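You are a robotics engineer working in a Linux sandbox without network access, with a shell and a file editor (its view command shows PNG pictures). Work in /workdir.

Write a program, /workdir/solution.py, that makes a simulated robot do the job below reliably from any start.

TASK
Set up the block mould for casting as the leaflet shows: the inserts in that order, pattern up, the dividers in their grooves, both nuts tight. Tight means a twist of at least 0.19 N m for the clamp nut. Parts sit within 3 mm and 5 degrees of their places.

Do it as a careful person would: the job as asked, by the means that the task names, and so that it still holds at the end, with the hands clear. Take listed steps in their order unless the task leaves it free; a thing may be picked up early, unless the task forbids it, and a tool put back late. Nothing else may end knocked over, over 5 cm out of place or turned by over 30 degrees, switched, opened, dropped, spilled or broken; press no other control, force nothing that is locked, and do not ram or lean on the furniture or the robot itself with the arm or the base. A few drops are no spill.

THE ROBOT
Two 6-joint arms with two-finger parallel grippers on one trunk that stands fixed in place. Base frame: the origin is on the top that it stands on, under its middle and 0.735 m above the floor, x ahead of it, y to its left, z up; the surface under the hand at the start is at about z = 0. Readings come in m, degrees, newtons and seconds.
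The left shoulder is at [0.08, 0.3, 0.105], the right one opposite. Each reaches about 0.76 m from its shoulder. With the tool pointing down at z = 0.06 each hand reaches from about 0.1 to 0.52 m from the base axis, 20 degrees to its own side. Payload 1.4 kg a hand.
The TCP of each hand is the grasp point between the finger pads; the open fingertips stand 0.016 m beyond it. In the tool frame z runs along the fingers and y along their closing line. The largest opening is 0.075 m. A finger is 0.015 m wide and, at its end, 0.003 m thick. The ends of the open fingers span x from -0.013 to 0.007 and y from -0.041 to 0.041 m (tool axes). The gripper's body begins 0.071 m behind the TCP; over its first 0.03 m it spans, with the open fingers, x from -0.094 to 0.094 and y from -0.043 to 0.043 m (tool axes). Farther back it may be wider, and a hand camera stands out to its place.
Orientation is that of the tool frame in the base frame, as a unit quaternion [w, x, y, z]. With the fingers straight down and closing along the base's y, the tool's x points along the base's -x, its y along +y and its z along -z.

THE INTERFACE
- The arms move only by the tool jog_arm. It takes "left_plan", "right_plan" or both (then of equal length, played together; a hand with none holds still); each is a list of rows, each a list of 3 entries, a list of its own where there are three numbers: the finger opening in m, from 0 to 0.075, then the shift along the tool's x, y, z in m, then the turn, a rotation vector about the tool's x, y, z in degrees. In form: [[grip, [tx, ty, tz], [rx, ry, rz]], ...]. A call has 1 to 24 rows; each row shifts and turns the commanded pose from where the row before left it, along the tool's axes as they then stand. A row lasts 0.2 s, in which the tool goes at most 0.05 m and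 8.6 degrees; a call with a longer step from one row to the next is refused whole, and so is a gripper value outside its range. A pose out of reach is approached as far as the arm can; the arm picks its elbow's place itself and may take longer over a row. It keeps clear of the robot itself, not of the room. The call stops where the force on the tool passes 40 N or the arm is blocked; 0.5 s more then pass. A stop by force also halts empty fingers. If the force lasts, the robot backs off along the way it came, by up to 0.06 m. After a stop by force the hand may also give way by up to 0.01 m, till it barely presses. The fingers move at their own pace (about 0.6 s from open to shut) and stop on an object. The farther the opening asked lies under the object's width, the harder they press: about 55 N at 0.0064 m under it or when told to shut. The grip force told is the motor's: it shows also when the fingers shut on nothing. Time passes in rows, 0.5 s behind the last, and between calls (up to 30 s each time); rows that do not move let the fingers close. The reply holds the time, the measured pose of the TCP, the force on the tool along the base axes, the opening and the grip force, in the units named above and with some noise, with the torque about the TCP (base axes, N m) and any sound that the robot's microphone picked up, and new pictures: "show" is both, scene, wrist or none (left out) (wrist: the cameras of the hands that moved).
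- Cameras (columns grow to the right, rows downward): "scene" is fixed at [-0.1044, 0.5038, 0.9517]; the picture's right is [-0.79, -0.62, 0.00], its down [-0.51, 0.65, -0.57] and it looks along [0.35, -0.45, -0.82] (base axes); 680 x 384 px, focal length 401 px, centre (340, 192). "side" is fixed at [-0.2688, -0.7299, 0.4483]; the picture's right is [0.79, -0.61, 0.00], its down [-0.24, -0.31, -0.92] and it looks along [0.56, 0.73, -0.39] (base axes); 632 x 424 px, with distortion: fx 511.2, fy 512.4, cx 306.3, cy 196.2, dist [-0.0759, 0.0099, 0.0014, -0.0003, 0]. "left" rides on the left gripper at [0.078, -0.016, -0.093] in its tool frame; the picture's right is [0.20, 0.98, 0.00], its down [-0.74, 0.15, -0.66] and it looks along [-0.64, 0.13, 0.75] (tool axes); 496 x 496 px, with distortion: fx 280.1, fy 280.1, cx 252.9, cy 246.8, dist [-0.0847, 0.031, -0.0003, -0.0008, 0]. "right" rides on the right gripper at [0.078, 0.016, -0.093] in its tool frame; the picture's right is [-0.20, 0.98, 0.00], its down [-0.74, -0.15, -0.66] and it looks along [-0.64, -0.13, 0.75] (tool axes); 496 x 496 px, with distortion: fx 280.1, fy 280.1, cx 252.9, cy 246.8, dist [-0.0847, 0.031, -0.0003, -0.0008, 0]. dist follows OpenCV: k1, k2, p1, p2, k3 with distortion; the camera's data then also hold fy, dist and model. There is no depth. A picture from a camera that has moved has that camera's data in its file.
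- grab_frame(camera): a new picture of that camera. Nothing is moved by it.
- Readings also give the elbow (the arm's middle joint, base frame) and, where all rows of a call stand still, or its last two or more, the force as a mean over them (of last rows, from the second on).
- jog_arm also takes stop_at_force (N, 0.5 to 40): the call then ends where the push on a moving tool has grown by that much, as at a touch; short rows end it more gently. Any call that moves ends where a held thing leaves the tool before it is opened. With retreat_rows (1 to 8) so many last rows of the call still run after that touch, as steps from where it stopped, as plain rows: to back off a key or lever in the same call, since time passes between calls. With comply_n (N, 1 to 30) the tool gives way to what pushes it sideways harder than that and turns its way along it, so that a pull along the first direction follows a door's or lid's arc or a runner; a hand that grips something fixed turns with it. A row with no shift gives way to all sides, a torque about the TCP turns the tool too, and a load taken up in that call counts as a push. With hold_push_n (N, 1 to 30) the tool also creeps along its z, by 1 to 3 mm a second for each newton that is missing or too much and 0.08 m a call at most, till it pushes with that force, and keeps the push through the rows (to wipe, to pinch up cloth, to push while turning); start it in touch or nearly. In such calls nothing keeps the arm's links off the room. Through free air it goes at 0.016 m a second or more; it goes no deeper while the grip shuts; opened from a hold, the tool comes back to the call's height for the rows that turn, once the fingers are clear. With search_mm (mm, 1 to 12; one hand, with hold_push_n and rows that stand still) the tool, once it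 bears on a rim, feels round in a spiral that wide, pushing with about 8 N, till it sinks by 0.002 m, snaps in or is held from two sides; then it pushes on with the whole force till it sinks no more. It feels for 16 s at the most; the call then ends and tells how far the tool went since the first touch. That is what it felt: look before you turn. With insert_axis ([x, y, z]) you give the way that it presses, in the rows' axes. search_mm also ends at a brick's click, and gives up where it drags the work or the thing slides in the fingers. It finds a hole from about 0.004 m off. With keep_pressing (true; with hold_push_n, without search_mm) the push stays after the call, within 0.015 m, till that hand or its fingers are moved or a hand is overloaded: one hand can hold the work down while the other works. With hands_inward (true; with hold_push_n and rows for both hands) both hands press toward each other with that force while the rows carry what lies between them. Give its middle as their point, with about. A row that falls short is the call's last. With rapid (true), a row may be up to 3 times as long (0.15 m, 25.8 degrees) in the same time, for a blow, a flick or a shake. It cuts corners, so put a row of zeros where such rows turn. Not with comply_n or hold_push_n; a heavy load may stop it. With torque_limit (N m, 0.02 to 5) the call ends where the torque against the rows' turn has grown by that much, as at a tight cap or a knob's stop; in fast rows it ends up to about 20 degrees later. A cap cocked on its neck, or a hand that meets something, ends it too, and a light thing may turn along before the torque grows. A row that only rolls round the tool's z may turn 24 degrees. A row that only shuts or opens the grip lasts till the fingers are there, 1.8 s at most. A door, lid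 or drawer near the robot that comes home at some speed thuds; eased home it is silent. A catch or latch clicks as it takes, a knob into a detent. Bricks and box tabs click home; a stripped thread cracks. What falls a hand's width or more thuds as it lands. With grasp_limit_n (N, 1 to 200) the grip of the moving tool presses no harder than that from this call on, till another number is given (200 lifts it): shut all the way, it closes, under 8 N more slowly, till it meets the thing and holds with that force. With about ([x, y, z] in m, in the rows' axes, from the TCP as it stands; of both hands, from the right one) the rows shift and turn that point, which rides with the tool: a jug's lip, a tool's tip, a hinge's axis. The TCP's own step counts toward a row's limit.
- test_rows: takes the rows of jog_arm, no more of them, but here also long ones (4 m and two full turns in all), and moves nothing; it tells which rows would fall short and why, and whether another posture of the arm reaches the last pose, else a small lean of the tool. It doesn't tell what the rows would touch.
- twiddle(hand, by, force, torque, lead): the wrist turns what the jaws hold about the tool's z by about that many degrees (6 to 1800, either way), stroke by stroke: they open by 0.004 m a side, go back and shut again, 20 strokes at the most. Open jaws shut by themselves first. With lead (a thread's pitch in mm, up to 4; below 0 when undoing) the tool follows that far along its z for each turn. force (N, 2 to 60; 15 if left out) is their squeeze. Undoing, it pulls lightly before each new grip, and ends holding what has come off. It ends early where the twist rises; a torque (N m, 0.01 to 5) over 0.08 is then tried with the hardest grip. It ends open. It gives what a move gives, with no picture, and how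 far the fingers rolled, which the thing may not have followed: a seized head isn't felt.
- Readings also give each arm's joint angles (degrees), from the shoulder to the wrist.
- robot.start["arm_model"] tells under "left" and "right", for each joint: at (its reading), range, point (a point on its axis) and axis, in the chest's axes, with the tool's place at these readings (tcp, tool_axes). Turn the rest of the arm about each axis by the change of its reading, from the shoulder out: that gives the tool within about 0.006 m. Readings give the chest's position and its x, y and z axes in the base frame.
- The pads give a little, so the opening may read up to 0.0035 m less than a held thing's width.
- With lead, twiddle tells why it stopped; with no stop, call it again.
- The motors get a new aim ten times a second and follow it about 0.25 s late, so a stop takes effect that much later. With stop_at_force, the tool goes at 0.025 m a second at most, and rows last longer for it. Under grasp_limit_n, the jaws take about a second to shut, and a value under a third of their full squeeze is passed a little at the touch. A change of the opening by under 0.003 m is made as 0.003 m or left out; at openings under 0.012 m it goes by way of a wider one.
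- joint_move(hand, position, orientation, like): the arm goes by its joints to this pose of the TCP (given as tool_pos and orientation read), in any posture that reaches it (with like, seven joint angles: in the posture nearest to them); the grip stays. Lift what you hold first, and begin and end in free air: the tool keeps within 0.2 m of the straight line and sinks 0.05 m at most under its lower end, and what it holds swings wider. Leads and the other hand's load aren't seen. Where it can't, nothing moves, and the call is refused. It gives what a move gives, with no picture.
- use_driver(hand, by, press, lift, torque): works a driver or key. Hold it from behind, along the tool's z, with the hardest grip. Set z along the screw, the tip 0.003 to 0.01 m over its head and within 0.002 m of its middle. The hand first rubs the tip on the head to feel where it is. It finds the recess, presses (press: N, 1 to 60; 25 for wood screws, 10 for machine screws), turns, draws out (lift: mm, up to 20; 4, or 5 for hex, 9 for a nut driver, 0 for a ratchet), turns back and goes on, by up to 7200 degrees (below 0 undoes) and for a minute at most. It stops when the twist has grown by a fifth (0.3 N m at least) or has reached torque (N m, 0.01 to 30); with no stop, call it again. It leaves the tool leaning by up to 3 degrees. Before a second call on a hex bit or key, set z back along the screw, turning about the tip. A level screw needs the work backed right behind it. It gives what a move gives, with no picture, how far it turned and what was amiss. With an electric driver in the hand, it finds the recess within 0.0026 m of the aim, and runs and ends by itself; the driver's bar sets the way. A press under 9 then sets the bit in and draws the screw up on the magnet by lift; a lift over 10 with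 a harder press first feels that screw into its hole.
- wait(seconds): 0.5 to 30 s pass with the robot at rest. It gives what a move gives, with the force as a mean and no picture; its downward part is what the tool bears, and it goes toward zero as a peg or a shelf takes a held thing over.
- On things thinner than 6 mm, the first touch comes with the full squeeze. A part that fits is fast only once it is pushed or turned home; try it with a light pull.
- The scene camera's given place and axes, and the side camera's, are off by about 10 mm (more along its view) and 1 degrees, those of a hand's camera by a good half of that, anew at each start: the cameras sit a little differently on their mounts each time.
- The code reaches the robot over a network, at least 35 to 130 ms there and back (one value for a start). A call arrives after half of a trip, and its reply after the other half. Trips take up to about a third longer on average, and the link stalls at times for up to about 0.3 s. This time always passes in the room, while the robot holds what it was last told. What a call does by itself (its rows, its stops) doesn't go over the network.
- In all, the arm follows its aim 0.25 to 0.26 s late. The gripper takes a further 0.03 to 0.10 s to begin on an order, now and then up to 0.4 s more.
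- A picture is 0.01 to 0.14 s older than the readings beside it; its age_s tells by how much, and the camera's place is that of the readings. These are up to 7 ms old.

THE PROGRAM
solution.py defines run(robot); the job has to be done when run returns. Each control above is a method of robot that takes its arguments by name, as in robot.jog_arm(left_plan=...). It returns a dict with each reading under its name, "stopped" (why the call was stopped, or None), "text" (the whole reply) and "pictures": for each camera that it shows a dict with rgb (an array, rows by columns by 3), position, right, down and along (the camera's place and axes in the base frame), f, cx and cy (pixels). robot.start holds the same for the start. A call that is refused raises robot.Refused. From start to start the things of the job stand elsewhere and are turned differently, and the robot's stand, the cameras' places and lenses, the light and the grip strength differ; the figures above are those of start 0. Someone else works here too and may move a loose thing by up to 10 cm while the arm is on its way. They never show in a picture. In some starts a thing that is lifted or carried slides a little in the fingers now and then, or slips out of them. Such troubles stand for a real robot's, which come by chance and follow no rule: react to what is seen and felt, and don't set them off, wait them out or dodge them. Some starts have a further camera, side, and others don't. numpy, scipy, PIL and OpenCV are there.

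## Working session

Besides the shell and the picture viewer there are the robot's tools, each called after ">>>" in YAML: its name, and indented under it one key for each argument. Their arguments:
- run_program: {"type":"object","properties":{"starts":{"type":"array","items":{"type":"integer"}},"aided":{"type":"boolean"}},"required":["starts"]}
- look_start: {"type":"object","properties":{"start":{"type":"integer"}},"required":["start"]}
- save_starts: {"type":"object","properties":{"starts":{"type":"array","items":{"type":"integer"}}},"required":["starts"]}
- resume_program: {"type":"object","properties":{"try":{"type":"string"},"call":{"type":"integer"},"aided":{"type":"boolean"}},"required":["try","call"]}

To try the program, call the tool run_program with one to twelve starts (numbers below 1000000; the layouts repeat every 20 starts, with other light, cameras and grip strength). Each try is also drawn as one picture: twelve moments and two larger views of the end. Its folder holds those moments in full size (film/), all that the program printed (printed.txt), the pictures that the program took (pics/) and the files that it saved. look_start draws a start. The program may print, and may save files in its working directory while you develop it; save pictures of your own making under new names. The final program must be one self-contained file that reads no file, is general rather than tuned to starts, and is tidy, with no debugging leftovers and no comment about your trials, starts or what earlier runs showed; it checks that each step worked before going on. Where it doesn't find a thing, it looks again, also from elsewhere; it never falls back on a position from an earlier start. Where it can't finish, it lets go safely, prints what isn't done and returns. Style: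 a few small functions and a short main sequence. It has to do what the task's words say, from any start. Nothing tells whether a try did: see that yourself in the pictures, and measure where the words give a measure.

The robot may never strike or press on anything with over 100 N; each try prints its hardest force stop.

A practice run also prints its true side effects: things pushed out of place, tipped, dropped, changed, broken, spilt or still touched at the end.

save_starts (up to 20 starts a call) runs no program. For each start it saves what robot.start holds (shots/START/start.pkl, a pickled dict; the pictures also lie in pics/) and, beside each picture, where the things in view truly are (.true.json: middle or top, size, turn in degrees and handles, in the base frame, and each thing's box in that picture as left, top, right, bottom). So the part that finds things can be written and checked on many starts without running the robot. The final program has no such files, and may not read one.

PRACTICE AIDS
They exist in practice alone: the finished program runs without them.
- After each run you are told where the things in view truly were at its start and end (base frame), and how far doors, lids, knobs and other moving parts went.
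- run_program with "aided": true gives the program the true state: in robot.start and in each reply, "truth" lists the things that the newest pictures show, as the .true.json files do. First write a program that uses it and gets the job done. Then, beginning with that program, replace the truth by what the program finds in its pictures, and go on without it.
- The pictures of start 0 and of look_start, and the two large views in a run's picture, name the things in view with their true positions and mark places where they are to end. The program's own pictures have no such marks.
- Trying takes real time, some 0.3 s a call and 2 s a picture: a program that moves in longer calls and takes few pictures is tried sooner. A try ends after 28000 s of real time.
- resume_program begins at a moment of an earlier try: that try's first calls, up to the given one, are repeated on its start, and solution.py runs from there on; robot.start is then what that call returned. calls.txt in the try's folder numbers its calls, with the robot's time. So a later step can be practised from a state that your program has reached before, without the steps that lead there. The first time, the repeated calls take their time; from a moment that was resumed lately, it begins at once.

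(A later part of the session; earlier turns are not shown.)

```bash
cd /workdir && cat src/d_view.py
```

```text
# ---------------------------------------------------------------- pictures

SIZE = 544
FAINT_EDGE = 0.025


class View:
    """A hand-camera picture, freed of distortion, with the camera's pose and the hand in front of it."""

    def __init__(self, picture, camera, hand, grey=0.0):
        self.camera, self.hand, self.focal, self.located = camera, hand, picture["f"], False
        lens = np.array([[picture["f"], 0, picture["cx"]], [0, picture.get("fy", picture["f"]), picture["cy"]], [0, 0, 1]])
        plain = np.array([[self.focal, 0, SIZE / 2], [0, self.focal, SIZE / 2], [0, 0, 1]])
        source, _ = cv2.initUndistortRectifyMap(lens, np.array(picture.get("dist", np.zeros(5))), None, plain,
                                                (SIZE, SIZE), cv2.CV_32FC2)
        rgb = cv2.remap(np.float32(picture["rgb"]), source, None, cv2.INTER_CUBIC, borderMode=cv2.BORDER_REPLICATE)
        self.rgb = np.maximum(rgb, 0)
        self.inside = np.zeros((SIZE, SIZE), bool)
        self.inside[3:-3, 3:-3] = ((source > 3) & (source < np.array(picture["rgb"].shape[1::-1]) - 4)).all(-1)[3:-3, 3:-3]
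        self.tones = np.log(self.rgb + 12)
        levels = np.log(cv2.GaussianBlur(self.rgb, None, 0.9) + 2)
        self.chroma = levels[..., ::2] - levels[..., 1:2] - grey
        self.free = self.inside.copy()
        for planes in hand.planes:
            self.free &= ~self.covered_by(hand.dots[Shape(planes).distance(hand.dots) < 1e-5], 2)
        smooth = cv2.GaussianBlur(self.tones, None, 0.8)
        slope = (cv2.Scharr(smooth, -1, 1, 0) + 1j * cv2.Scharr(smooth, -1, 0, 1)) / 32
        heading = (slope ** 2).mean(-1)
        heading *= self.inside / (cv2.dilate(np.abs(heading), np.ones((3, 3))) + FAINT_EDGE ** 2)
        self.headings = np.dstack([heading.real, heading.imag]).astype(np.float32)

    @property
    def eye(self):
        return self.camera[:3, 3]

    def move(self, motion):
        self.camera, self.hand = motion @ self.camera, self.hand.at(motion)

    def pixels(self, points):
        local = carry(inv(self.camera), points)
        return local[..., :2] / np.maximum(local[..., 2:], 0.01) * self.focal + SIZE / 2

    def point_at(self, pixel, height):
        """Where the sight line through a pixel comes down to a height."""
        ray = self.camera[:3, :3] @ np.r_[(pixel - SIZE / 2) / self.focal, 1.0]
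        return self.eye + ray * (height - self.eye[2]) / min(ray[2], -0.01)

    def covered_by(self, points, grown=0):
        mask = np.zeros((SIZE, SIZE), np.uint8)
        cv2.fillConvexPoly(mask, cv2.convexHull(np.int32(self.pixels(points) * 8)), 1, shift=3)
        return cv2.dilate(mask, np.ones((2 * grown + 1,) * 2)) > 0

    def tint(self, colours):
        """Where the picture has one of the colours."""
        table = cv2.fillPoly(np.zeros((SIZE, SIZE), np.uint8), [np.int32(np.multiply(colours, 100) + SIZE / 2)], 1)
        return np.float32(look_up(table, self.chroma * 100 + SIZE / 2) * (self.rgb.max(-1) > 12) * self.inside)

    def shows(self, points, hiders=Shape()):
        ahead = (points - self.eye) @ self.camera[:3, 2] > 0.02
        seen = ahead & look_up(self.inside, self.pixels(points))
        seen[seen] = ~(self.hand + hiders).hides(self.eye, points[seen], 0.6 * MM)
        return seen

    def lines(self, shape, hiders=Shape()):
        """The pieces of a shape's edges that this picture can show."""
        lines = shape.lines_from(self.eye)
        lines = lines[self.shows(lines.mean(1), hiders)]
        lines = lines[~shape.hides(self.eye, lines.mean(1), -0.15 * MM)]
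        return lines[norm(np.diff(self.pixels(lines), axis=1)[:, 0], axis=1) > 0.8]

    def crossings(self, lines):
        """Middles and normals of line pieces in the picture."""
        ends = self.pixels(lines)
        along = ends[..., 1, :] - ends[..., 0, :]
        return ends.mean(-2), along[..., ::-1] * [1, -1] / (norm(along, axis=-1, keepdims=True) + 1e-9)

    def edges_near(self, middles, normals, reach):
        """Offsets along the normals to the nearest clear edge, and its strength."""
        offsets = np.arange(-reach - 2, reach + 2.1, 0.5)
        across = middles[:, None] + offsets[:, None] * normals[:, None]
        along = (normals[:, ::-1] * [1, -1])[:, None]
        profile = sum(cv2.remap(self.tones, np.float32(across + k * along), None, cv2.INTER_CUBIC) for k in range(-2, 3))
        slope = norm(ndimage.gaussian_filter1d(profile, 1.5, axis=1, order=1), axis=2) * 2 / 5 / np.sqrt(3)
        before, here, after = slope[:, 2:-4], slope[:, 3:-3], slope[:, 4:-2]
        merit = ((here > before) & (here >= after)) * here / (here + FAINT_EDGE) / (1 + (offsets[3:-3] / reach) ** 2)
        best = np.arange(len(merit)), merit.argmax(1)
        bend = np.minimum(before - 2 * here + after, -1e-9)[best]
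        return offsets[3:-3][best[1]] + 0.25 * (before - after)[best] / bend, here[best] * (merit[best] > 0)


def look_up(image, pixels):
    column, row = np.moveaxis(np.clip(np.rint(pixels), 0, SIZE - 1).astype(int), -1, 0)
    return image[row, column]


# ---------------------------------------------------------------- matching a model to a picture

def rarity(lines):
    """Weights that let the few lines across a long part count nearly as much as the many along it."""
    ways = np.diff(lines, axis=1)[:, 0]
    ways /= norm(ways, axis=1, keepdims=True)
    weights = ((np.abs(ways @ ways.T) > 0.8).sum(1) + 8.0) ** -0.75
    return weights / weights.sum()


class Match:
    """The motion that brings a shape onto its edges in a picture, within a spread about a pivot."""

    def __init__(self, view, shape, pivot, spread, hiders=Shape(), tint=None):
        self.view, self.pivot, self.spread = view, pivot, spread
        self.step, self.count, self.share, self.doubt = np.zeros(6), 0, 0.0, spread
        lines = view.lines(shape, hiders)
        if len(lines) >= 12:
            self.search(lines, shape.dots[view.shows(shape.dots, hiders)], tint)
        for reaches in ((2.5, 2.0), (1.5, 1.5, 1.5)):
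            lines = carry(inv(self.motion), view.lines(shape.at(self.motion), hiders))
            for reach in reaches if len(lines) >= 12 else ():
                self.refine(lines, reach)

    @property
    def motion(self):
        return self.motions(self.step)

    def motions(self, steps):
        """Steps are counted in standard deviations."""
        return self.pivot @ from_step(steps * self.spread) @ inv(self.pivot)

    def moved(self, steps, lines):
        return carry(self.motions(steps), lines.reshape(-1, 3)).reshape(steps.shape[:-1] + lines.shape)

    def search(self, lines, dots, tint):
        """Draws ever closer crowds of poses round those that lie best on edges and on the part's colour."""
        view, random = self.view, np.random.default_rng(0)
        lines = lines[np.argsort(random.exponential(size=len(lines)) / rarity(lines))[:140]]
        dots, weights = dots[random.permutation(len(dots))[:60]], rarity(lines)
        tint = None if tint is None else cv2.GaussianBlur(tint, None, 1)

        def ranked(steps, blur):
            middles, normals = view.crossings(self.moved(steps, lines))
            headings = look_up(cv2.GaussianBlur(view.headings, None, blur), middles)
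            nx, ny = np.moveaxis(normals, -1, 0)
            score = np.maximum(headings[..., 0] * (nx * nx - ny * ny) + headings[..., 1] * 2 * nx * ny, 0) @ weights
            if tint is not None and len(dots):
                score += 0.5 * look_up(tint, view.pixels(self.moved(steps, dots))).mean(1)
            return steps[np.argsort(0.002 * (steps ** 2).sum(1) - score)]

        steps = np.r_[[np.zeros(6)], random.normal(size=(1200, 6))]
        for _ in range(9):
            scatter = np.median(norm(view.pixels(self.moved(steps[:100], lines[:, 0])).std(0), axis=-1))
            best = ranked(steps, np.clip(scatter / 4, 0.7, 3.0))[:20]
            if scatter < 1.2:
                break
            noise = random.multivariate_normal(np.zeros(6), np.cov(best.T) + 1e-6 * np.eye(6), 300)
            steps = np.r_[best[random.integers(0, 20, 300) * random.integers(1, 21, 300) // 20] + 0.7 * noise, best]
        slides = np.linspace(-4, 4, 81)[:, None, None] * np.eye(6)[:3]
        self.step = ranked(best[0] + slides.reshape(-1, 6), 0.7)[0]

    def refine(self, lines, reach):
        middles, normals = self.view.crossings(self.moved(self.step + np.r_[[np.zeros(6)], 0.01 * np.eye(6)], lines))
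        offsets, strength = self.view.edges_near(middles[0], normals[0], reach)
        rates = ((middles[1:] - middles[0]) * normals[0]).sum(-1).T / 0.01
        change = np.zeros(6)
        for scale in (reach / 2, reach / 3, reach / 4):
            misses = offsets - rates @ change
            weights = strength ** 2 / (strength ** 2 + FAINT_EDGE ** 2) / (1 + (misses / scale) ** 2)
            stiffness = rates.T * weights @ rates + np.eye(6)
            change = np.linalg.solve(stiffness, rates.T * weights @ offsets - self.step)
        self.step = self.step + change
        found = (np.abs(offsets - rates @ change) < 0.7) & (strength > 0.4 * FAINT_EDGE)
        self.count, self.share = found.sum(), found @ rarity(lines)
        self.doubt = np.sqrt(np.diag(inv(stiffness))) * self.spread


# ---------------------------------------------------------------- finding loose parts

def floor_under(point, plate):
    x, y, _ = point - plate[:3, 3]
    return BOARD_TOP if abs(x - 0.02) < 0.19 and abs(y) < 0.46 else 0.0


def measure(view, kind, pose, spread, hiders=Shape(), pivot=None):
    """The pose near a guess at which a part best fits the picture, and how well it fits (0 to 1)."""
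    tint = view.tint(kind.colours) if kind.colours else None
    pivot = pose @ kind.middle if pivot is None else pivot
    match = Match(view, kind.shape.at(pose), pivot, spread, hiders, tint)
    pose = match.motion @ pose
    DEV.match(view, kind.name, match, kind.shape.at(pose), hiders)  #dev
    if tint is None:
        return pose, match.share
    dots = carry(pose, kind.shape.dots)
    body = view.covered_by(dots) & view.free
    halo = view.covered_by(dots, 5) & view.free
    overlap = tint[body].sum() / (body.sum() + tint[halo & ~body].sum() + 1)
    return pose, np.sqrt(match.share * overlap) * min(1, look_up(view.inside, view.pixels(dots)).mean() / 0.7)


def guesses(view, kind, tint, middle):
    """For each way the part can lie and each quarter turn, the pose that best fills a patch of its colour."""
    random = np.random.default_rng(0)
    soft = np.where(view.free, cv2.GaussianBlur(tint, None, 1.5), np.float32(0.45))
    dots = kind.shape.dots[random.permutation(len(kind.shape.dots))[:60]]
    found = []
    for rest, quarter in itertools.product(kind.rests, (0, 90, 180, 270)):
        best = np.array([[*middle[:2], quarter]])
        for width in (1, 0.4, 0.15):
            tries = np.resize(best, (400, 3)) + width * random.uniform(-1, 1, (400, 3)) * [kind.length / 3, kind.length / 3, 45]
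            poses = shift(*tries.T[:2], middle[2]) @ turn("z", tries[:, 2]) @ rest
            score = look_up(soft, view.pixels(carry(poses, dots))).mean(1)
            best = tries[np.argsort(-score)[:5]]
        found.append((score.max(), poses[score.argmax()]))
    top = max(score for score, _ in found)
    return [pose for score, pose in found if score > max(0.4, top - 0.15)]


def find(view, kind, plate, hiders=Shape()):
    """All parts of a kind that the picture shows, as (pose, fit)."""
    tint, found = view.tint(kind.colours) * view.free, []
    tint[view.covered_by(carry(plate, PLATE.dots[PLATE.dots[:, 2] < MM]), 3)] = 0
    for _ in range(6):
        count, labels, stats, centres = cv2.connectedComponentsWithStats(cv2.morphologyEx(np.uint8(tint), cv2.MORPH_OPEN, np.ones((3, 3))))
        if count < 2:
            break
        patch = 1 + stats[1:, 4].argmax()
        middle = view.point_at(centres[patch], BOARD_TOP + kind.middle[2, 3])
        area = stats[patch, 4] * (norm(middle - view.eye) / view.focal) ** 2
        size = np.sort(np.ptp(kind.shape.dots, axis=0))
        fits = []
        if area > 0.2 * size[0] * size[2] and norm(middle - view.eye) < 0.5 and 0.03 < middle[0] < plate[0, 3] + 0.24:
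            middle[2] = floor_under(middle, plate)
            tilt = 1.5 if kind.length > 0.1 else 9
            fits = [measure(view, kind, pose, spread(3, 3, 3, tilt, tilt, tilt + 1), hiders) for pose in guesses(view, kind, tint, middle)]
        pose, fit = max(fits, key=lambda entry: entry[1], default=(None, 0))
        if fit > 0.45:
            found.append((pose, fit))
        tint[view.covered_by(carry(pose, kind.shape.dots), 3) if fit > 0.45 else labels == patch] = 0
    return found
```

```bash
cd /workdir && cat src/e_arm.py src/f_cell.py
```

```text
# ---------------------------------------------------------------- an arm

WIDE_OPEN = 0.075
LOWEST = np.array([-140, -85, 30, -86, -85, -115])
HIGHEST = np.array([140, 115, 170, 86, 85, 115])
FRICTION = np.array([0.25, 0.7, 0.6, 0.6, 0.4, 0.45])
TREMBLE = np.repeat([1.9, -1.7, 1.5, -1.3, 1.1, -0.9, 0.7, -0.5, 0], 2)[:-1, None] * FRICTION * [1, 1, -1, 1, 1, 1]
SWAY_ROWS = np.array([8, 8, 8, 7, 7, 5.4])
FINGERTIP = shift(z=16 * MM)
CALIBRATION_SPREAD = np.r_[[3.0] * 6, spread(0.3, 0.3, 0.3, 0.3, 0.3, 0.3), 15 * MM, 15 * MM, 5 * MM]


def camera_of(picture):
    pose = shift(*picture["position"])
    pose[:3, :3] = Rotation.from_matrix(np.c_[picture["right"], picture["down"], picture["along"]]).as_matrix()
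    return pose


class Arm:
    """Moves one arm, and learns from its camera how far the readings lie from the truth."""

    def __init__(self, robot, side):
        self.robot, self.side = robot, side
        self.outward = 1 if side == "left" else -1
        self.foot = np.add(robot.start["arm_model"][side]["point"][0], robot.start["chest position"])[:2]
        self.errors, self.sightings, self.fix, self.swayed = np.zeros(15), [], np.eye(4), 0
        self.grip, self.command, self.lag, self.grey = WIDE_OPEN, None, np.zeros(6), np.array([0.03, -0.06])
        self.note(robot.start)
        self.plain_mount = inv(self.reading) @ camera_of(robot.start["pictures"][side])

    def note(self, reply):
        self.reply, self.opening = reply, reply[self.side + "_width"]
        self.reading = shift(*reply[self.side + "_tool_pos"])
        self.reading[:3, :3] = Rotation.from_quat(np.roll(reply[self.side + "_orientation"], -1)).as_matrix()
        angles = np.delete(reply[self.side + "_joint angles"], 2) - [0, 0, 0, 0, 90, 0]
        angles *= [-self.outward, 1, 1, 1, -self.outward, -self.outward]
        finer = joints_for(self.reading, self.foot)
        self.joints = finer if np.abs(finer - angles).max() < 1 else angles

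    def model(self, joints, errors):
        """The true pose of the hand, given the errors of the joints (6), the camera's mount (6) and the foot (3)."""
        return shift(*errors[12:]) @ link_poses(joints + errors[:6], self.foot)[-1]

    def mount_for(self, errors):
        return FINGERTIP @ from_step(errors[6:12]) @ inv(FINGERTIP) @ self.plain_mount

    def pose_at(self, joints):
        return self.fix @ self.model(joints, self.errors)

    @property
    def pose(self):
        return self.pose_at(self.joints)

    def solve(self, poses):
        """The readings at which the hand truly stands at the poses."""
        return joints_for(inv(self.fix @ shift(*self.errors[12:])) @ poses, self.foot) - self.errors[:6]

    def reach(self, poses):
        joints = self.solve(poses)
        if (self.margin(joints) < -3).any():
            raise Trouble("a pose is out of reach")
        return joints

    def body(self, opening):
        return (hand_shape(opening) + WRIST + CAMERA_BODY.at(self.plain_mount)).bare()

    def margin(self, joints):
        """Degrees to the nearest joint limit; negative out of reach."""
        return np.nan_to_num(np.minimum(joints - LOWEST, HIGHEST - joints).min(-1), nan=-99.0)

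    def learn(self, camera):
        """Takes in where the camera truly is now."""
        self.sightings.append((self.joints, camera))
        joints, cameras = map(np.array, zip(*self.sightings[-40:] + self.sightings[:8]))

        def misses(scaled):
            errors = scaled * CALIBRATION_SPREAD
            apart = to_step(self.mount_for(errors) @ inv(cameras) @ self.model(joints, errors))
            return np.r_[(apart / spread(1.5, 1.5, 1.5, 0.4, 0.4, 0.4)).ravel(), scaled]

        self.errors = least_squares(misses, self.errors / CALIBRATION_SPREAD, loss="soft_l1", f_scale=2).x * CALIBRATION_SPREAD
        self.fix = camera @ inv(self.model(self.joints, self.errors) @ self.mount_for(self.errors))

    def find_mount(self):
        """Tells from the fingers' outline where the camera sits on the hand."""
        view = self.picture()
        fingers, view.hand = Shape(edges=view.hand.edges), Shape()
        match = Match(view, fingers, self.pose @ FINGERTIP, spread(4, 4, 4, 0.6, 0.6, 0.6))
        DEV.log("mount", self.side, match.share, match.step * match.spread * U)  #dev
        if match.share > 0.85:
            self.plain_mount = inv(match.motion @ self.pose) @ view.camera
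        return match.share > 0.85

    def picture(self):
        picture = self.robot.grab_frame(camera=self.side)["pictures"][self.side]
        view = View(picture, self.pose @ self.mount_for(self.errors), hand_shape(self.opening).at(self.pose), self.grey)
        DEV.view(self, view, picture)  #dev
        return view

    def anchor(self):
        """Makes the command known again, after the start or a stop."""
        x, y, z, w = Rotation.from_matrix(self.reading[:3, :3]).as_quat()
        self.command = self.joints
        self.note(self.robot.joint_move(hand=self.side, position=self.reading[:3, 3].tolist(), orientation=[w, x, y, z]))

    def follow(self, path, **options):
        """Commands the joints through a path, a row for each entry or more. True if nothing stopped it."""
        if self.command is None:
            self.anchor()
        points = [self.command]
        for joints in path:
            step = to_step(inv(link_poses(points[-1], self.foot)[-1]) @ link_poses(joints, self.foot)[-1])
            count = max(norm(step[:3]) / 0.035, norm(step[3:]) / 7, np.abs(joints - points[-1]).max() / 7)
            points += list(np.linspace(points[-1], joints, int(count) + 2)[1:])
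        poses = link_poses(np.array(points), self.foot)[-1]
        steps = to_step(inv(poses[:-1]) @ poses[1:])
        for first in range(0, len(steps), 24):
            if not self.jog(steps[first:first + 24], **options):
                return False
        self.command = points[-1]
        return True

    def jog(self, steps, **options):
        rows = [[float(self.grip), step[:3].tolist(), step[3:].tolist()] for step in steps]
        self.note(self.robot.jog_arm(**{self.side + "_plan": rows}, **options))
        self.command = None
        DEV.jog(self, rows, options)  #dev
        return not self.reply["stopped"]

    def set_grip(self, opening, **options):
        self.grip = opening
        self.follow([self.joints if self.command is None else self.command], **options)

    def glide(self, *poses, step=10 * MM, **options):
        """Goes straight from pose to pose, leading each joint by its friction."""
        legs = [self.reach(between(start, end, step)) for start, end in zip((self.pose,) + poses, poses)]
        led = [leg[1:] + 0.8 * FRICTION * np.clip((leg[-1] - leg[0]) / 0.3, -1, 1) for leg in legs]
        return self.follow(np.concatenate(led) + self.lag, **options)

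    def shimmy(self, poses, pivot, sway, step):
        """Goes from pose to pose while swaying about a pivot, so that a held part finds its way in."""
        way = np.concatenate([between(start, end, step)[1:] for start, end in zip(poses, poses[1:])])
        waves = np.sin(2 * np.pi * ((self.swayed + np.arange(len(way)))[:, None] / SWAY_ROWS + [0.25, 0, 0, 0, 0, 0]))
        path = self.reach(pivot @ from_step(waves * sway) @ inv(pivot) @ way)
        lead = 0.8 * FRICTION * np.clip(np.diff(path, axis=0, prepend=[self.joints]) / 0.08, -1, 1)
        self.swayed += len(way)
        return self.follow(path + lead + self.lag)

    def relax(self):
        """Stops pressing on what the hand touches."""
        self.follow([self.joints + self.lag])

    def miss(self, pose, points, upright=1.0):
        """How far points fixed to the hand lie from where they would with the hand at the pose."""
        return norm((carry(pose, points) - carry(self.pose, points)) * [1, 1, upright], axis=1).max()

    def settle(self, pose, points, tolerance, tries=3, upright=1.0):
        """Brings the hand to a near pose with a dying tremble, which takes the friction out of the joints."""
        for _ in range(tries):
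            if self.miss(pose, points, upright) < tolerance:
                break
            goal = self.reach(pose)
            self.follow(goal + self.lag + TREMBLE)
            self.lag = np.clip(self.lag + 0.4 * (goal - self.joints), -3, 3)
            DEV.log("   settle", round(self.miss(pose, points, upright) * 1e3, 2), to_step(inv(place_of(pose)) @ self.pose @ inv(pose) @ place_of(pose)) * U, "lag", self.lag)  #dev


# ---------------------------------------------------------------- the workplace

class Part:
    def __init__(self, kind, pose, fit=0.0):
        self.kind, self.pose, self.fit, self.placed = kind, pose, fit, False

    @property
    def shape(self):
        return self.kind.shape.at(self.pose)

    @property
    def middle(self):
        return (self.pose @ self.kind.middle)[:3, 3]


class Cell:
    """The two arms and all that is known of the things before them."""

    def __init__(self, robot):
        self.arms = [Arm(robot, side) for side in ("left", "right")]
        self.plate, self.board, self.parts = None, None, []

    def fixture(self):
        """What the cameras take their bearings from. Once work on the plate begins, it may shift on the board."""
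        placed, board = [part.shape for part in self.parts if part.placed], BOARD.at(self.board)
        return sum(placed, PLATE.at(self.plate) + (board.bare() if placed else board))

    def loose(self, without=None):
        return sum((part.shape.bare() for part in self.parts if part is not without and not part.placed), Shape())

    def hiders(self, without=None):
        return self.fixture().bare() + self.loose(without)

    def furniture(self):
        """The table, the robot's mast and feet, and the space behind the board where the leaflet stands."""
        shape = box((-300, 1000), (-900, 1100), (-50, 0), 500).bare() + drum(0, 0, (0, 300), 55).bare()
        for arm in self.arms:
            shape += drum(*arm.foot / MM, (0, 130), 45).bare()
        if self.plate is not None:
            corners = [(x, y, z) for x, z in ((222, -21), (345, 260), (500, 260), (500, -21)) for y in (-310, 230)]
            shape += solid(corners, 100).at(self.board)
        return shape

    def obstacles(self, without=None):
        known = Shape() if self.plate is None else self.hiders(without)
        return self.furniture() + known

    def look(self, arm):
        """A picture; where it shows the mould well, the arm learns from it."""
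        view = arm.picture()
        if self.plate is None or look_up(view.inside, view.pixels(carry(self.plate, PLATE.dots))).mean() < 0.3:
            return view
        sure = len(arm.sightings) >= 3
        pivot, doubt = (arm.pose, spread(3, 3, 3, 1, 1, 1)) if sure else (view.camera, spread(8, 8, 8, 3, 3, 3))
        match = Match(view, self.fixture(), pivot, doubt, self.loose())
        DEV.match(view, "fixture", match, self.fixture().at(match.motion), self.loose())  #dev
        if match.share > 0.5 and match.count > 80 and match.doubt[:3].max() < 1.5 * MM:
            view.move(inv(match.motion))
            arm.learn(view.camera)
            view.located = True
        return view


def gap(shape, poses, obstacles):
    """The least distance between a shape at any of the poses and the obstacles."""
    least = 1.0
    reach = norm(shape.dots, axis=1).max() + 0.03
    for pose in np.reshape(poses, (-1, 4, 4)):
        near = obstacles.near(pose[:3, 3], reach)
        least = min(least, near.distance(carry(pose, shape.dots)).min(), shape.distance(carry(inv(pose), near.dots)).min(initial=1))
    return least


# ---------------------------------------------------------------- travelling

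def raised(arm, joints, body, height):
    """The joints for the hand lifted till all of it is above a height; it leans back where it has to."""
    pose = arm.pose_at(joints)
    swing = place_of(pose) @ turn("z", joints[0])
    leaned = swing @ turn("y", -np.arange(0, 45, 3)) @ inv(swing) @ pose
    rise = np.maximum(height - carry(leaned, body.dots)[..., 2].min(1), 0)
    options = arm.solve(shift(z=rise) @ leaned)
    return next((option for option in options if arm.margin(option) > 0), joints)


def travel(cell, arm, goal, held=None):
    """Moves to the joints, over the things on the board where the direct way is not clear."""
    body = arm.body(max(arm.grip, arm.opening))
    if held:
        body += held.shape.bare().at(inv(arm.pose))
    obstacles, ways = cell.obstacles(held), []
    for height, drawn_in in ((-1, 0), (0.075, 0), (0.1, 0), (0.13, 0), (0.13, 25), (0.2, 25)):
        ends = [raised(arm, joints, body, height) for joints in (arm.joints, goal)]
        middle = np.clip(np.mean(ends, 0) + np.multiply(drawn_in, [0, -1, 0.6, 0, 0, 0]), LOWEST, HIGHEST)
        count = int(np.abs(ends[1] - ends[0]).max() / 5) + 2
        path = np.r_[np.linspace(ends[0], middle, count), np.linspace(middle, ends[1], count)[1:]]
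        ways.append((gap(body, arm.pose_at(path), obstacles), ends, middle))
        if ways[-1][0] > 14 * MM:
            break
    clearance, ends, middle = max(ways, key=lambda way: way[0])
    DEV.log("  travel", arm.side, len(ways), "clear %.0f" % (clearance * 1e3), goal)  #dev
    carried = inv(arm.pose) @ held.pose if held else None
    done = clearance > 2 * MM
    done = done and (np.allclose(ends[0], arm.joints, atol=0.1) or arm.glide(arm.pose_at(ends[0]), step=20 * MM))
    done = done and arm.follow([middle + arm.lag, ends[1] + arm.lag])
    done = done and (np.allclose(ends[1], goal, atol=0.1) or arm.glide(arm.pose_at(goal), step=15 * MM))
    if held:
        held.pose = arm.pose @ carried
    if not done:
        raise Trouble("the way is not clear")


def around(arm, swing, reach, height, yaw, pitch):
    """A hand pose by its bearing (outward is positive) and distance from the arm's foot."""
    return shift(*arm.foot) @ turn("z", swing * arm.outward) @ shift(reach, 0, height) @ hand_down(yaw * arm.outward, pitch)


def park(cell, arm):
    arm.fix = np.eye(4)
    travel(cell, arm, arm.solve(around(arm, 50, 0.25, 0.2, 0, 15)))


def viewpoints(cell, arm, point, distance, yaws=(0, 30, -30, 60, -60, 90, -90)):
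    """Reachable joints, the best first, from which the camera has a point in the free half of its picture."""
    bearing = np.degrees(np.arctan2(*(point[:2] - arm.foot)[::-1]))
    body, obstacles = arm.body(WIDE_OPEN), cell.obstacles()
    for pitch, ahead in ((5, 22), (15, 22), (25, 25), (35, 28)):
        for yaw in yaws:
            hand = hand_down(bearing + yaw, pitch)
            eye = point - distance * (hand @ turn("y", -ahead))[:3, 2]
            pose = shift(*eye) @ hand @ inv(place_of(arm.plain_mount))
            if arm.margin(arm.solve(pose)) > 0 and gap(body, pose, obstacles) > 20 * MM:
                yield arm.solve(pose)
```

```bash
cd /workdir && cat src/g_plan.py src/h_act.py
```

```text
# ---------------------------------------------------------------- choosing a grasp

ROOM_TO_GRASP, ROOM_TO_RELEASE = 18 * MM, 2.5 * MM


def strain(arm, poses, lift):
    """How hard hand poses, and the way straight up from them, are on the arm; infinite out of reach."""
    margin = np.minimum(arm.margin(arm.solve(poses)), arm.margin(arm.solve(shift(z=lift) @ poses)))
    return np.where(margin > 3, 6 / np.maximum(margin, 3), np.inf)


def crowding(arm, pose, opening, obstacles):
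    """How near the hand comes to things at a pose and on the way down to it; infinite where it would touch."""
    room = gap(arm.body(opening), shift(z=np.array([0, 12, 30]) * MM) @ pose, obstacles)
    return np.inf if room < 0.3 * MM else 3 * max(0.0, 1 - room / (7 * MM))


def direct_moves(cell, kind, pose, goal):
    """The cost of carrying a part straight to its goal, by arm, twin of the goal and grasp."""
    targets = goal @ kind.twins[:, None] @ kind.grasps
    return np.array([kind.awkward + strain(arm, pose @ kind.grasps, 30 * MM) + strain(arm, targets, kind.sink + 14 * MM)
                     for arm in cell.arms])


def best_move(cell, part, costs, targets):
    """Of the cheapest carries (by arm, target and grasp), the one that also leaves the hand most room."""
    kind, best = part.kind, (np.inf, None, None, None)
    at_start, at_end, picks = cell.obstacles(), cell.obstacles(part), {}
    for index in np.argsort(costs, axis=None)[:150]:
        a, t, g = np.unravel_index(index, costs.shape)
        if costs[a, t, g] + 0.7 >= best[0]:
            break
        arm, grasp = cell.arms[a], kind.grasps[g]
        if (a, g) not in picks:
            picks[a, g] = costs[a, t, g] * 0 + crowding(arm, part.pose @ grasp, kind.width + ROOM_TO_GRASP, at_start)
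        if costs[a, t, g] + picks[a, g] < best[0]:
            cost = costs[a, t, g] + picks[a, g] + crowding(arm, targets[t] @ grasp, kind.width + ROOM_TO_RELEASE, at_end)
            best = min(best, (cost, arm, grasp, targets[t]), key=lambda move: move[0])
    return best


# ---------------------------------------------------------------- a part in the hand

TIPS = np.array([[0, -0.02, 0.016], [0, 0.02, 0.016]])
PADS = shift(-3 * MM, 0, 9 * MM)


class Hold:
    """A part between the fingers. The pads leave it free only to slide along them and to pivot."""

    def __init__(self, cell, arm, part, grasp):
        self.cell, self.arm, self.part, self.grasp = cell, arm, part, grasp
        self.expected = self.in_hand = self.squared(inv(arm.pose) @ part.pose)

    def squared(self, in_hand):
        return from_step(to_step(in_hand @ self.grasp) * [1, 0, 1, 0, 1, 0]) @ inv(self.grasp)

    @property
    def pose(self):
        self.part.pose = self.arm.pose @ self.in_hand
        return self.part.pose

    def hand_for(self, poses):
        return poses @ inv(self.in_hand)

    def check(self, moved=True):
        kind = self.part.kind
        if not kind.width - 4.5 * MM < self.arm.opening < kind.width + 2 * MM:
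            raise Trouble("the %s is not in the fingers" % kind.name)
        if not moved:
            raise Trouble("the arm was stopped")

    def glance(self, touched=False):
        """Measures where the part is, in the hand and against the mould."""
        arm, kind, squash = self.arm, self.part.kind, np.eye(4)
        self.part.pose, view = self.pose, self.cell.look(arm)
        if kind in INSERTS:
            closing = self.in_hand[1, :3]
            squash[:3, :3] += ((arm.opening + 0.7 * MM) / kind.width - 1) * np.outer(closing, closing)
        fits = []
        for slide, pivot in ((1.2, 4 if touched else 1.2), (5, 7)):
            pose, fit = measure(view, kind, arm.pose @ self.expected @ squash, spread(slide, 0.25, slide * 0.7, 0.3, pivot, 0.3),
                                self.cell.hiders(self.part), arm.pose @ PADS)
            fits.append((fit, inv(arm.pose) @ pose @ inv(squash)))
        slid = fits[1][0] > fits[0][0] + 0.08
        self.fit, self.in_hand = fits[1] if slid else fits[0]
        if slid or touched:
            self.expected = self.squared(self.in_hand)
        self.pose  #dev
        DEV.log("   held fit %.2f %.2f" % (fits[0][0], fits[1][0]), to_step(self.in_hand @ self.grasp) * U, DEV.true(self.part))  #dev
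        return view

    def carry_to(self, pose):
        self.part.pose = self.pose
        travel(self.cell, self.arm, self.arm.reach(self.hand_for(pose)), self.part)
        self.check()

    def align(self, pose, tolerance):
        """Brings the part, by eye, to a pose in free air."""
        dots = self.part.kind.shape.dots
        for _ in range(4):
            self.glance()
            points, hand = carry(self.in_hand, dots[dots[:, 2] < MM]), self.hand_for(pose)
            miss = self.arm.miss(hand, points, 0.3)
            DEV.log("  off", to_step(inv(pose) @ self.pose) * U, miss * 1e3)  #dev
            if miss < 1.3 * tolerance:
                break
            if miss > 3 * MM:
                self.arm.glide(hand)
            self.arm.settle(hand, points, tolerance, 2, 0.3)
            self.check()

    def height(self, target):
        return (inv(target) @ self.pose)[2, 3]

    def work_down(self, target, sway, until=0.0):
        """Sways the part down toward the target in short pushes. False where it is stuck above it."""
        stuck = 0
        while stuck < 4:
            before = self.height(target)
            push = (6 + 3 * stuck) * MM
            ends = shift(z=np.array([before, before - push])) @ self.hand_for(target)
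            self.check(self.arm.shimmy(ends, shift(z=before) @ target, sway * (1 + 0.4 * stuck), push / 7.5))
            after = self.height(target)
            DEV.log("   down", stuck, to_step(inv(target) @ self.pose) * U, self.arm.reply[self.arm.side + "_contact_force"])  #dev
            stuck = stuck + 1 if before - after < 2 * MM else 0
            if after < until - 4 * MM or stuck and after < until + 4 * MM:
                return True
        return False

    def let_go(self):
        arm = self.arm
        arm.relax()
        self.part.pose = self.pose
        arm.set_grip(min(self.part.kind.width + 12 * MM, 54 * MM))
        arm.glide(shift(z=35 * MM) @ arm.pose)


def pick(cell, arm, part, grasp):
    kind = part.kind
    above = shift(z=part.shape.dots[:, 2].max() + 14 * MM - (part.pose @ grasp @ FINGERTIP)[2, 3])
    arm.grip = kind.width + ROOM_TO_GRASP
    travel(cell, arm, arm.reach(above @ part.pose @ grasp))
    view = cell.look(arm)
    tilt = 0.7 if kind.length > 0.055 else 5
    pose, fit = max((measure(view, kind, part.pose, spread(slide, slide, 2, tilt, tilt, 2), cell.hiders(part)) for slide in (3, 7)),
                    key=lambda entry: entry[1])
    part.pose = pose
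    DEV.log("  pick fit %.2f" % fit, DEV.true(part))  #dev
    if fit < 0.55:
        raise Trouble("the %s is not where it was" % kind.name)
    target = part.pose @ grasp
    if arm.miss(above @ target, TIPS) > 3 * MM:
        arm.glide(above @ target)
    if not arm.glide(target):
        raise Trouble("the fingers met something")
    arm.settle(target, TIPS, 1.8 * MM, 2)
    hold = Hold(cell, arm, part, grasp)
    arm.set_grip(0.0, grasp_limit_n=kind.squeeze)
    DEV.log("  closed", arm.opening, arm.reply[arm.side + "_gripper_force"], to_step(hold.in_hand @ grasp) * U)  #dev
    hold.check()
    hold.check(arm.glide(shift(z=25 * MM) @ arm.pose))
    return hold


# ---------------------------------------------------------------- seating the parts

def tipped(corner, x, y, z, about_x, about_y):
    """A part tipped about a bottom corner, so that this is lowest, and shifted; all in millimetres and degrees."""
    pivot = shift(*np.multiply(corner, MM))
    return pivot @ shift(x * MM, y * MM, z * MM) @ turn("y", about_y) @ turn("x", -about_x) @ inv(pivot)


def seat_insert(hold, goal, target):
    """Dips one corner into the pocket, slides it against both walls and lays the insert flat."""
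    over, dipped, slid, flat = (goal @ tipped((24.5, 24.5, 0), aside, aside, z, tilt, tilt) @ inv(goal) @ target
                                for aside, z, tilt in ((-2, 9, 3.5), (-2, 0, 3.5), (4, -1, 3.5), (4, -3, 0)))
    hold.align(over, 1.3 * MM)
    hold.check(hold.arm.glide(*hold.hand_for(np.array([dipped, slid, flat])), step=2 * MM))
    hold.glance(touched=True)
    return hold.height(target) < 2.2 * MM


def seat_on_posts(hold, goal, target):
    """Threads a rail or a bar on its stud and posts. A rail is kept outward, clear of the inserts."""
    sink, sway = hold.part.kind.sink, spread(1.3, 1.3, 0, 0, 0, 0.6)
    outward = shift(2 * MM if hold.part.kind is RAIL else 0)
    hold.align(shift(z=sink + 6 * MM) @ target, 1 * MM)
    return hold.work_down(target, sway, until=sink - 12 * MM) and hold.work_down(target @ outward, sway / 2)


def seat_divider(hold, goal, target):
    """Sways the corner next to the camera into its groove, slides it home and tips the other end in."""
    near = goal if (inv(goal) @ hold.hand_for(target))[0, 0] > 0 else goal @ HALF_TURN
    over, dipped, slid, level, sunk = (near @ tipped((30, 0, 0), x, 0, z, 0, tilt) @ inv(near) @ target
                                       for x, z, tilt in ((-2.5, 46, 7), (-2.5, 33, 7), (3, 33, 7), (3, 32, 0), (2, 27, 0)))
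    hold.align(over, 1 * MM)
    corner, arm = near @ shift(30 * MM, 0, 40 * MM), hold.arm
    hold.check(arm.shimmy(hold.hand_for(np.array([over, dipped])), corner, spread(0, 2.5, 0, 0, 0, 0), 0.55 * MM))
    hold.glance(True); DEV.log("  dipped", DEV.true(hold.part, target))  #dev
    hold.check(arm.shimmy(hold.hand_for(np.array([dipped, slid, level, sunk])), corner, spread(0, 1, 0, 0, 0, 1.5), 0.8 * MM))
    hold.glance(touched=True)
    DEV.log("  sunk", DEV.true(hold.part, target))  #dev
    return hold.height(target) < 36 * MM and hold.work_down(target, spread(0.5, 1, 0, 0, 0.5, 0.5))
```

```bash
cd /workdir && cat dev/devlog.py dev/common.py dev/m2.py build.py lg.sh ov.py lib.py
```

```text
import pickle,time
class Dev:
    def __init__(s): s.views=[];s.f=None;s.robot=None;s.tag=''
    def log(s,*a):
        if s.f is None: s.f=open('log.txt','w')
        print(*a,file=s.f,flush=True)
    def view(s,arm,view,picture):
        p={k:v for k,v in picture.items() if k!='rgb'}
        view.n=len(s.views)
        cv2.imwrite('v%03d.png'%view.n,picture['rgb'][...,::-1])
        s.views.append(dict(n=view.n,side=arm.side,picture=p,camera=view.camera.copy(),pose=arm.pose,joints=arm.joints,reading=arm.reading,opening=arm.opening,tag=s.tag,truth=s.truth,time=arm.reply['time_s'],errors=arm.errors.copy(),matches=[]))
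        view.rec=s.views[-1]
    quiet=False;truth=None
    def true(s,part,ref=None):
        if not s.truth: return ''
        ts=[t for t in s.truth if KN.get(t['name']) is part.kind]
        if not ts: return 'TRUE ?'
        t=min(ts,key=lambda t:norm(part.middle-t['centre']))
        ref=part.pose if ref is None else ref
        c=(ref@part.kind.middle)[:3,3]+[0,0,.0006*(part.kind in INSERTS)]
        yaw=np.degrees(np.arctan2(ref[1,0],ref[0,0]))
        return 'TRUE %s tilt %s dyaw %.1f'%((np.array(t['centre'])-c)*1e3,t.get('tilt'),(t['yaw']-yaw+45)%90-45)
    def match(s,view,name,m,shape,hiders):
        if s.quiet or not hasattr(view,'rec') or 'run' in view.rec: return
        L=view.lines(shape,hiders)
        view.rec['matches'].append((name,view.pixels(L.mean(1)).astype(np.float32) if len(L) else np.zeros((0,2)),m.share))
        s.log('   v%d %s n%d %.2f'%(view.n,name,m.count,m.share),m.step*m.spread*U,'+-',m.doubt*U)
    def save(s,cell,name):
        st=dict(plate=cell.plate,parts=[(KINDS.index(p.kind),p.pose,p.fit,p.placed) for p in cell.parts],arms=[{k:v for k,v in vars(a).items() if k not in('robot',)} for a in cell.arms],extra={k:v for k,v in vars(cell).items() if k not in('plate','parts','arms')})
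        pickle.dump(st,open('ck%d.pkl'%s.robot.calls,'wb'));s.log('CHECKPOINT',name,'call',s.robot.calls,'t',max(a.reply['time_s'] for a in cell.arms))
    def restore(s,robot,path):
        st=pickle.load(open(path,'rb'));c=Cell.__new__(Cell);c.plate=st['plate'];c.parts=[];c.arms=[];vars(c).update(st['extra'])
        for k,pose,fit,placed in st['parts']:
            c.parts.append(Part(KINDS[k],pose,fit));c.parts[-1].placed=placed
        for d in st['arms']:
            a=Arm.__new__(Arm);vars(a).update(d);a.robot=robot;c.arms.append(a)
        return c
    def jog(s,arm,rows,options):
        r=arm.reply
        if r['stopped'] or set(options)-{'grasp_limit_n'}: s.log('  jog',arm.side,len(rows),{k:(np.round(v,2).tolist()) for k,v in options.items()},'F',r[arm.side+'_contact_force'],'t',r['time_s'],'|',r['stopped'],' / '.join(l for l in r['text'].splitlines() if not l.startswith(('left_','right_','time_s','chest','truth')))[:500])
        if 'out of reach' in r['text']: s.log('  OUT OF REACH',arm.side,arm.joints)
    def dump(s): pickle.dump(s.views,open('views.pkl','wb'))
DEV=Dev()
np.set_printoptions(precision=2,suppress=True,linewidth=170)
U=np.array([1e3,1e3,1e3,1,1,1])
KINDS=INSERTS+[RAIL,DIVIDER,BAR,NUT]
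class Counter:
    def __init__(s,robot): s._r=robot;s.calls=0;s.start=robot.start;s.Refused=robot.Refused
    def __getattr__(s,n):
        f=getattr(s._r,n)
        def g(**k):
            s.calls+=1;r=f(**k)
            if r.get('truth'): DEV.truth=r['truth']
            return r
        return g
def goals(c):
    P=c.plate;m=lambda x,y,z:P@shift(x*MM,y*MM,z*MM)
    return [(k,m(0,y,-4)) for k,y in zip(INSERTS,POCKETS_Y)]+[(RAIL,m(38,0,0)),(RAIL,m(-38,0,0)@HALF_TURN)]+[(DIVIDER,m(0,y,0)) for y in GROOVES_Y]+[(BAR,m(x,0,40)) for x in(38,-38)]+[(NUT,m(x,0,48)) for x in(38,-38)]
KN={'flower insert':INSERTS[0],'pyramid insert':INSERTS[1],'ring insert':INSERTS[2],'grooved rail':RAIL,'clamp bar':BAR,'clamp nut':NUT,'divider':DIVIDER}
def truth_setup(robot):
    c=Cell(robot);tr=robot.start['truth'];pickle.dump(tr,open('truth.pkl','wb'))
    b=[t for t in tr if t['name']=='mould base'][0]['centre'];c.board=c.plate=shift(b[0],b[1],PLATE_TOP)
    for t in tr:
        if t['name'] in KN:
            k=KN[t['name']];c.parts.append(Part(k,shift(*t['centre'])@turn('z',t['yaw']+(-90 if k is RAIL else 90))@inv(k.middle)))
    for A in c.arms: park(c,A)
    for A in c.arms:
        ok=False
        for yaws,d in (((0,20,-20),.27),((55,35,20),.24),((-55,-35,-20),.24),((0,20,-20),.19)):
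            q=next(viewpoints(c,A,c.plate[:3,3],d,yaws),None)
            if q is None: continue
            A.fix=np.eye(4);travel(c,A,q)
            ok=ok or A.find_mount()
            c.look(A)
        park(c,A)
    return c
def choose(c,kind,goal):
    moves=[(best_move(c,p,direct_moves(c,kind,p.pose,goal),goal@kind.twins),p) for p in c.parts if p.kind is kind and not p.placed]
    (cost,arm,grasp,target),part=min(moves,key=lambda m:m[0][0])
    DEV.log('PLAN',kind.name,cost,arm and arm.side,grasp is not None and (to_step(grasp)*U))
    return part,arm,grasp,target
def retruth(c,robot,part):
    for cam in ('scene','left','right'):
        tr=robot.grab_frame(camera=cam).get('truth') or []
        ts=[t for t in tr if KN.get(t['name']) is part.kind and all(p is part or p.kind is not part.kind or norm(p.middle-t['centre'])>.012 for p in c.parts)]
        if ts:
            t=min(ts,key=lambda t:norm(part.middle-t['centre']));k=part.kind;DEV.log('RETRUTH',t)
            part.pose=shift(*t['centre'])@turn('z',t['yaw']+(-90 if k is RAIL else 90))@inv(k.middle);return t['tilt']<20
def put(c,robot,kind,goal,state):
    part,arm,grasp,target=choose(c,kind,goal);state['part']=part
    if arm is None: raise RuntimeError('no move')
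    if state.get('arm') not in(None,arm): park(c,state['arm'])
    state['arm']=arm
    hold=pick(c,arm,part,grasp)
    seat=seat_insert if kind in INSERTS else seat_divider if kind is DIVIDER else seat_on_posts
    over=shift(z=kind.sink+13*MM)@target
    hold.glance()
    hold.carry_to(over)
    for k in range(5):
        if seat(hold,goal,target): break
        DEV.log('RETRY',kind.name,DEV.true(part,target))
        arm.glide(hold.hand_for(over),step=5*MM);hold.glance(True)
    else: raise RuntimeError('stuck')
    hold.let_go()
    v=c.look(arm);pose,fit=measure(v,kind,target,spread(1,1,2,2,2,1),c.hiders(part))
    part.pose,fit2=measure(v,kind,target,spread(.6,.6,.05,.05,.05,.4),c.hiders(part));part.placed=True
    DEV.log('RESULT',kind.name,round(fit,2),round(fit2,2),to_step(inv(target)@pose)*U,(to_step(inv(target)@part.pose)*U)[[0,1,5]],DEV.true(part,target))
    DEV.save(c,'placed '+kind.name)
def run(robot):
    c=truth_setup(robot);DEV.save(c,'setup');state={}
    for kind,goal in goals(c)[:11]:
        for k in range(3):
            try: put(c,robot,kind,goal,state);break
            except Trouble as e:
                DEV.log('TROUBLE',e);A=state['arm'];A.set_grip(min(WIDE_OPEN,kind.width+15*MM));A.glide(shift(z=.03)@A.pose);park(c,A)
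                if not retruth(c,robot,state['part']): return
        else: return
"""build.py [dev main file | final]"""
import sys,glob,re
arg=sys.argv[1] if len(sys.argv)>1 else None
files=sorted(glob.glob('src/[a-y]_*.py'))
s=''.join(open(f).read() for f in files)
if arg=='final':
    s+=open('src/z_main.py').read()
    s=''.join(l for l in s.splitlines(True) if '#dev' not in l)
else:
    s+=open('src/z_main.py').read() if glob.glob('src/z_main.py') else ''
    s+='\n'+open('dev/devlog.py').read()
    s+='\n'+open('dev/common.py').read()
    if arg: s+='\n'+open(arg).read()
    s+='''
_run=run
def run(robot):
    robot=DEV.robot=Counter(robot)
    try: _run(robot)
    except Exception:
        import traceback;DEV.log(traceback.format_exc());print('EXC')
    finally: DEV.dump()
'''
open('solution.py','w').write(s)
compile(s,'solution.py','exec');print(len(s.splitlines()),'lines')
#!/bin/bash
# lg.sh run from-regex grep-regex lines
sed -n "/${2:-PLAN}/,\$p" runs/$1/log.txt | grep -E "${3:-.}" | sed -E 's/ +/ /g; s/\[ /\[/g; s/ \]/\]/g; s/([0-9]\.[0-9])[0-9]+( |\]|$)/\1\2/g; s/ \+- .*//' | cut -c1-${W:-130} | head -${4:-60}
"""ov.py run cols zoom crop n n n : overlay the logged matches"""
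from lib import *
R=load(sys.argv[1]);z=float(sys.argv[3]);crop=int(sys.argv[4]);ims=[]
for n in sys.argv[5:]:
    r=R[int(n)];v=mkview(r)
    im=cv2.resize((255*(v.rgb[...,::-1].clip(0,255)/255)**.7).astype(np.uint8),None,fx=z,fy=z,interpolation=cv2.INTER_CUBIC)
    for k,(name,P,sh) in enumerate(r['matches']):
        for p in (P+.5)*z-.5: cv2.circle(im,tuple(int(x) for x in np.rint(p*8)),5,(0,255,0) if name=='fixture' else [(255,255,0),(0,255,255),(255,0,255)][k%3],-1,cv2.LINE_AA,3)
    if crop:
        c=v.pixels(carry(r['pose'],np.array([[0,0,.025]])))[0]*z;h=int(crop*z/2);x,y=np.clip(c-h,0,SIZE*z-2*h).astype(int);im=im[y:y+2*h,x:x+2*h].copy()
    else: im=im[:int(420*z)].copy()
    cv2.putText(im,n,(4,16),0,.6,(255,255,255),2);ims.append(im)
mont(ims,int(sys.argv[2]))
import glob,pickle,time,sys,os
for _f in sorted(glob.glob('/workdir/src/[a-y]_*.py')): exec(compile(open(_f).read(),_f,'exec'))
from mont import mont
np.set_printoptions(precision=2,suppress=True,linewidth=150)
def cam_of(p):
    T=shift(*p['position']);T[:3,:3]=Rotation.from_matrix(np.array([p['right'],p['down'],p['along']]).T).as_matrix();return T
def tool_of(r,s):
    T=shift(*r[s+'_tool_pos']);T[:3,:3]=Rotation.from_quat(np.roll(r[s+'_orientation'],-1)).as_matrix();return T
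def oldviews(path):
    log=pickle.load(open(path,'rb'));out=[];last=None
    for s,r in log:
        if 'left_tool_pos' in r: last=r
        if 'taken' in r:
            p=r['pictures'][s];T=tool_of(last,s)
            v=View(p,cam_of(p),hand_shape(last[s+'_width']).at(T));v.tool=T;v.side=s;v.w=last[s+'_width'];v.truth=r.get('truth');v.reading=last
            out.append(v)
    return out
def draw(v,shapes,hiders=Shape(),z=2,gamma=.7,crop=None):
    im=(255*(v.rgb[...,::-1].clip(0,255)/255)**gamma).astype(np.uint8)
    im=cv2.resize(im,None,fx=z,fy=z,interpolation=cv2.INTER_CUBIC)
    allp=[]
    for k,s in enumerate(shapes):
        L=v.lines(s,hiders)
        if len(L)==0: continue
        P=(v.pixels(L.mean(1))+.5)*z-.5;allp.append(P)
        for p in P: cv2.circle(im,tuple(int(x) for x in np.rint(p*8)),6,[(0,255,0),(255,255,0),(0,255,255),(255,0,255)][k%4],-1,cv2.LINE_AA,3)
    if crop and allp:
        c=(allp[0].min(0)+allp[0].max(0))/2;h=crop*z//2
        x,y=np.clip(c-h,0,SIZE*z-2*h).astype(int);im=im[y:y+2*h,x:x+2*h]
    return im
exec(open('/workdir/dev/devlog.py').read())
def load(run):
    R=pickle.load(open(f'runs/{run}/views.pkl','rb'))
    for r in R: r['run']=run
    return R
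def mkview(r,camera=None):
    p=dict(r['picture']);p['rgb']=cv2.imread('runs/%s/v%03d.png'%(r['run'],r['n']))[...,::-1].copy()
    cam=r['camera'] if camera is None else camera
    pose=cam@inv(r['camera'])@r['pose']
    v=View(p,cam,hand_shape(r['opening']).at(pose));v.pose=pose;v.rec=r;v.n=r['n']
    return v
```

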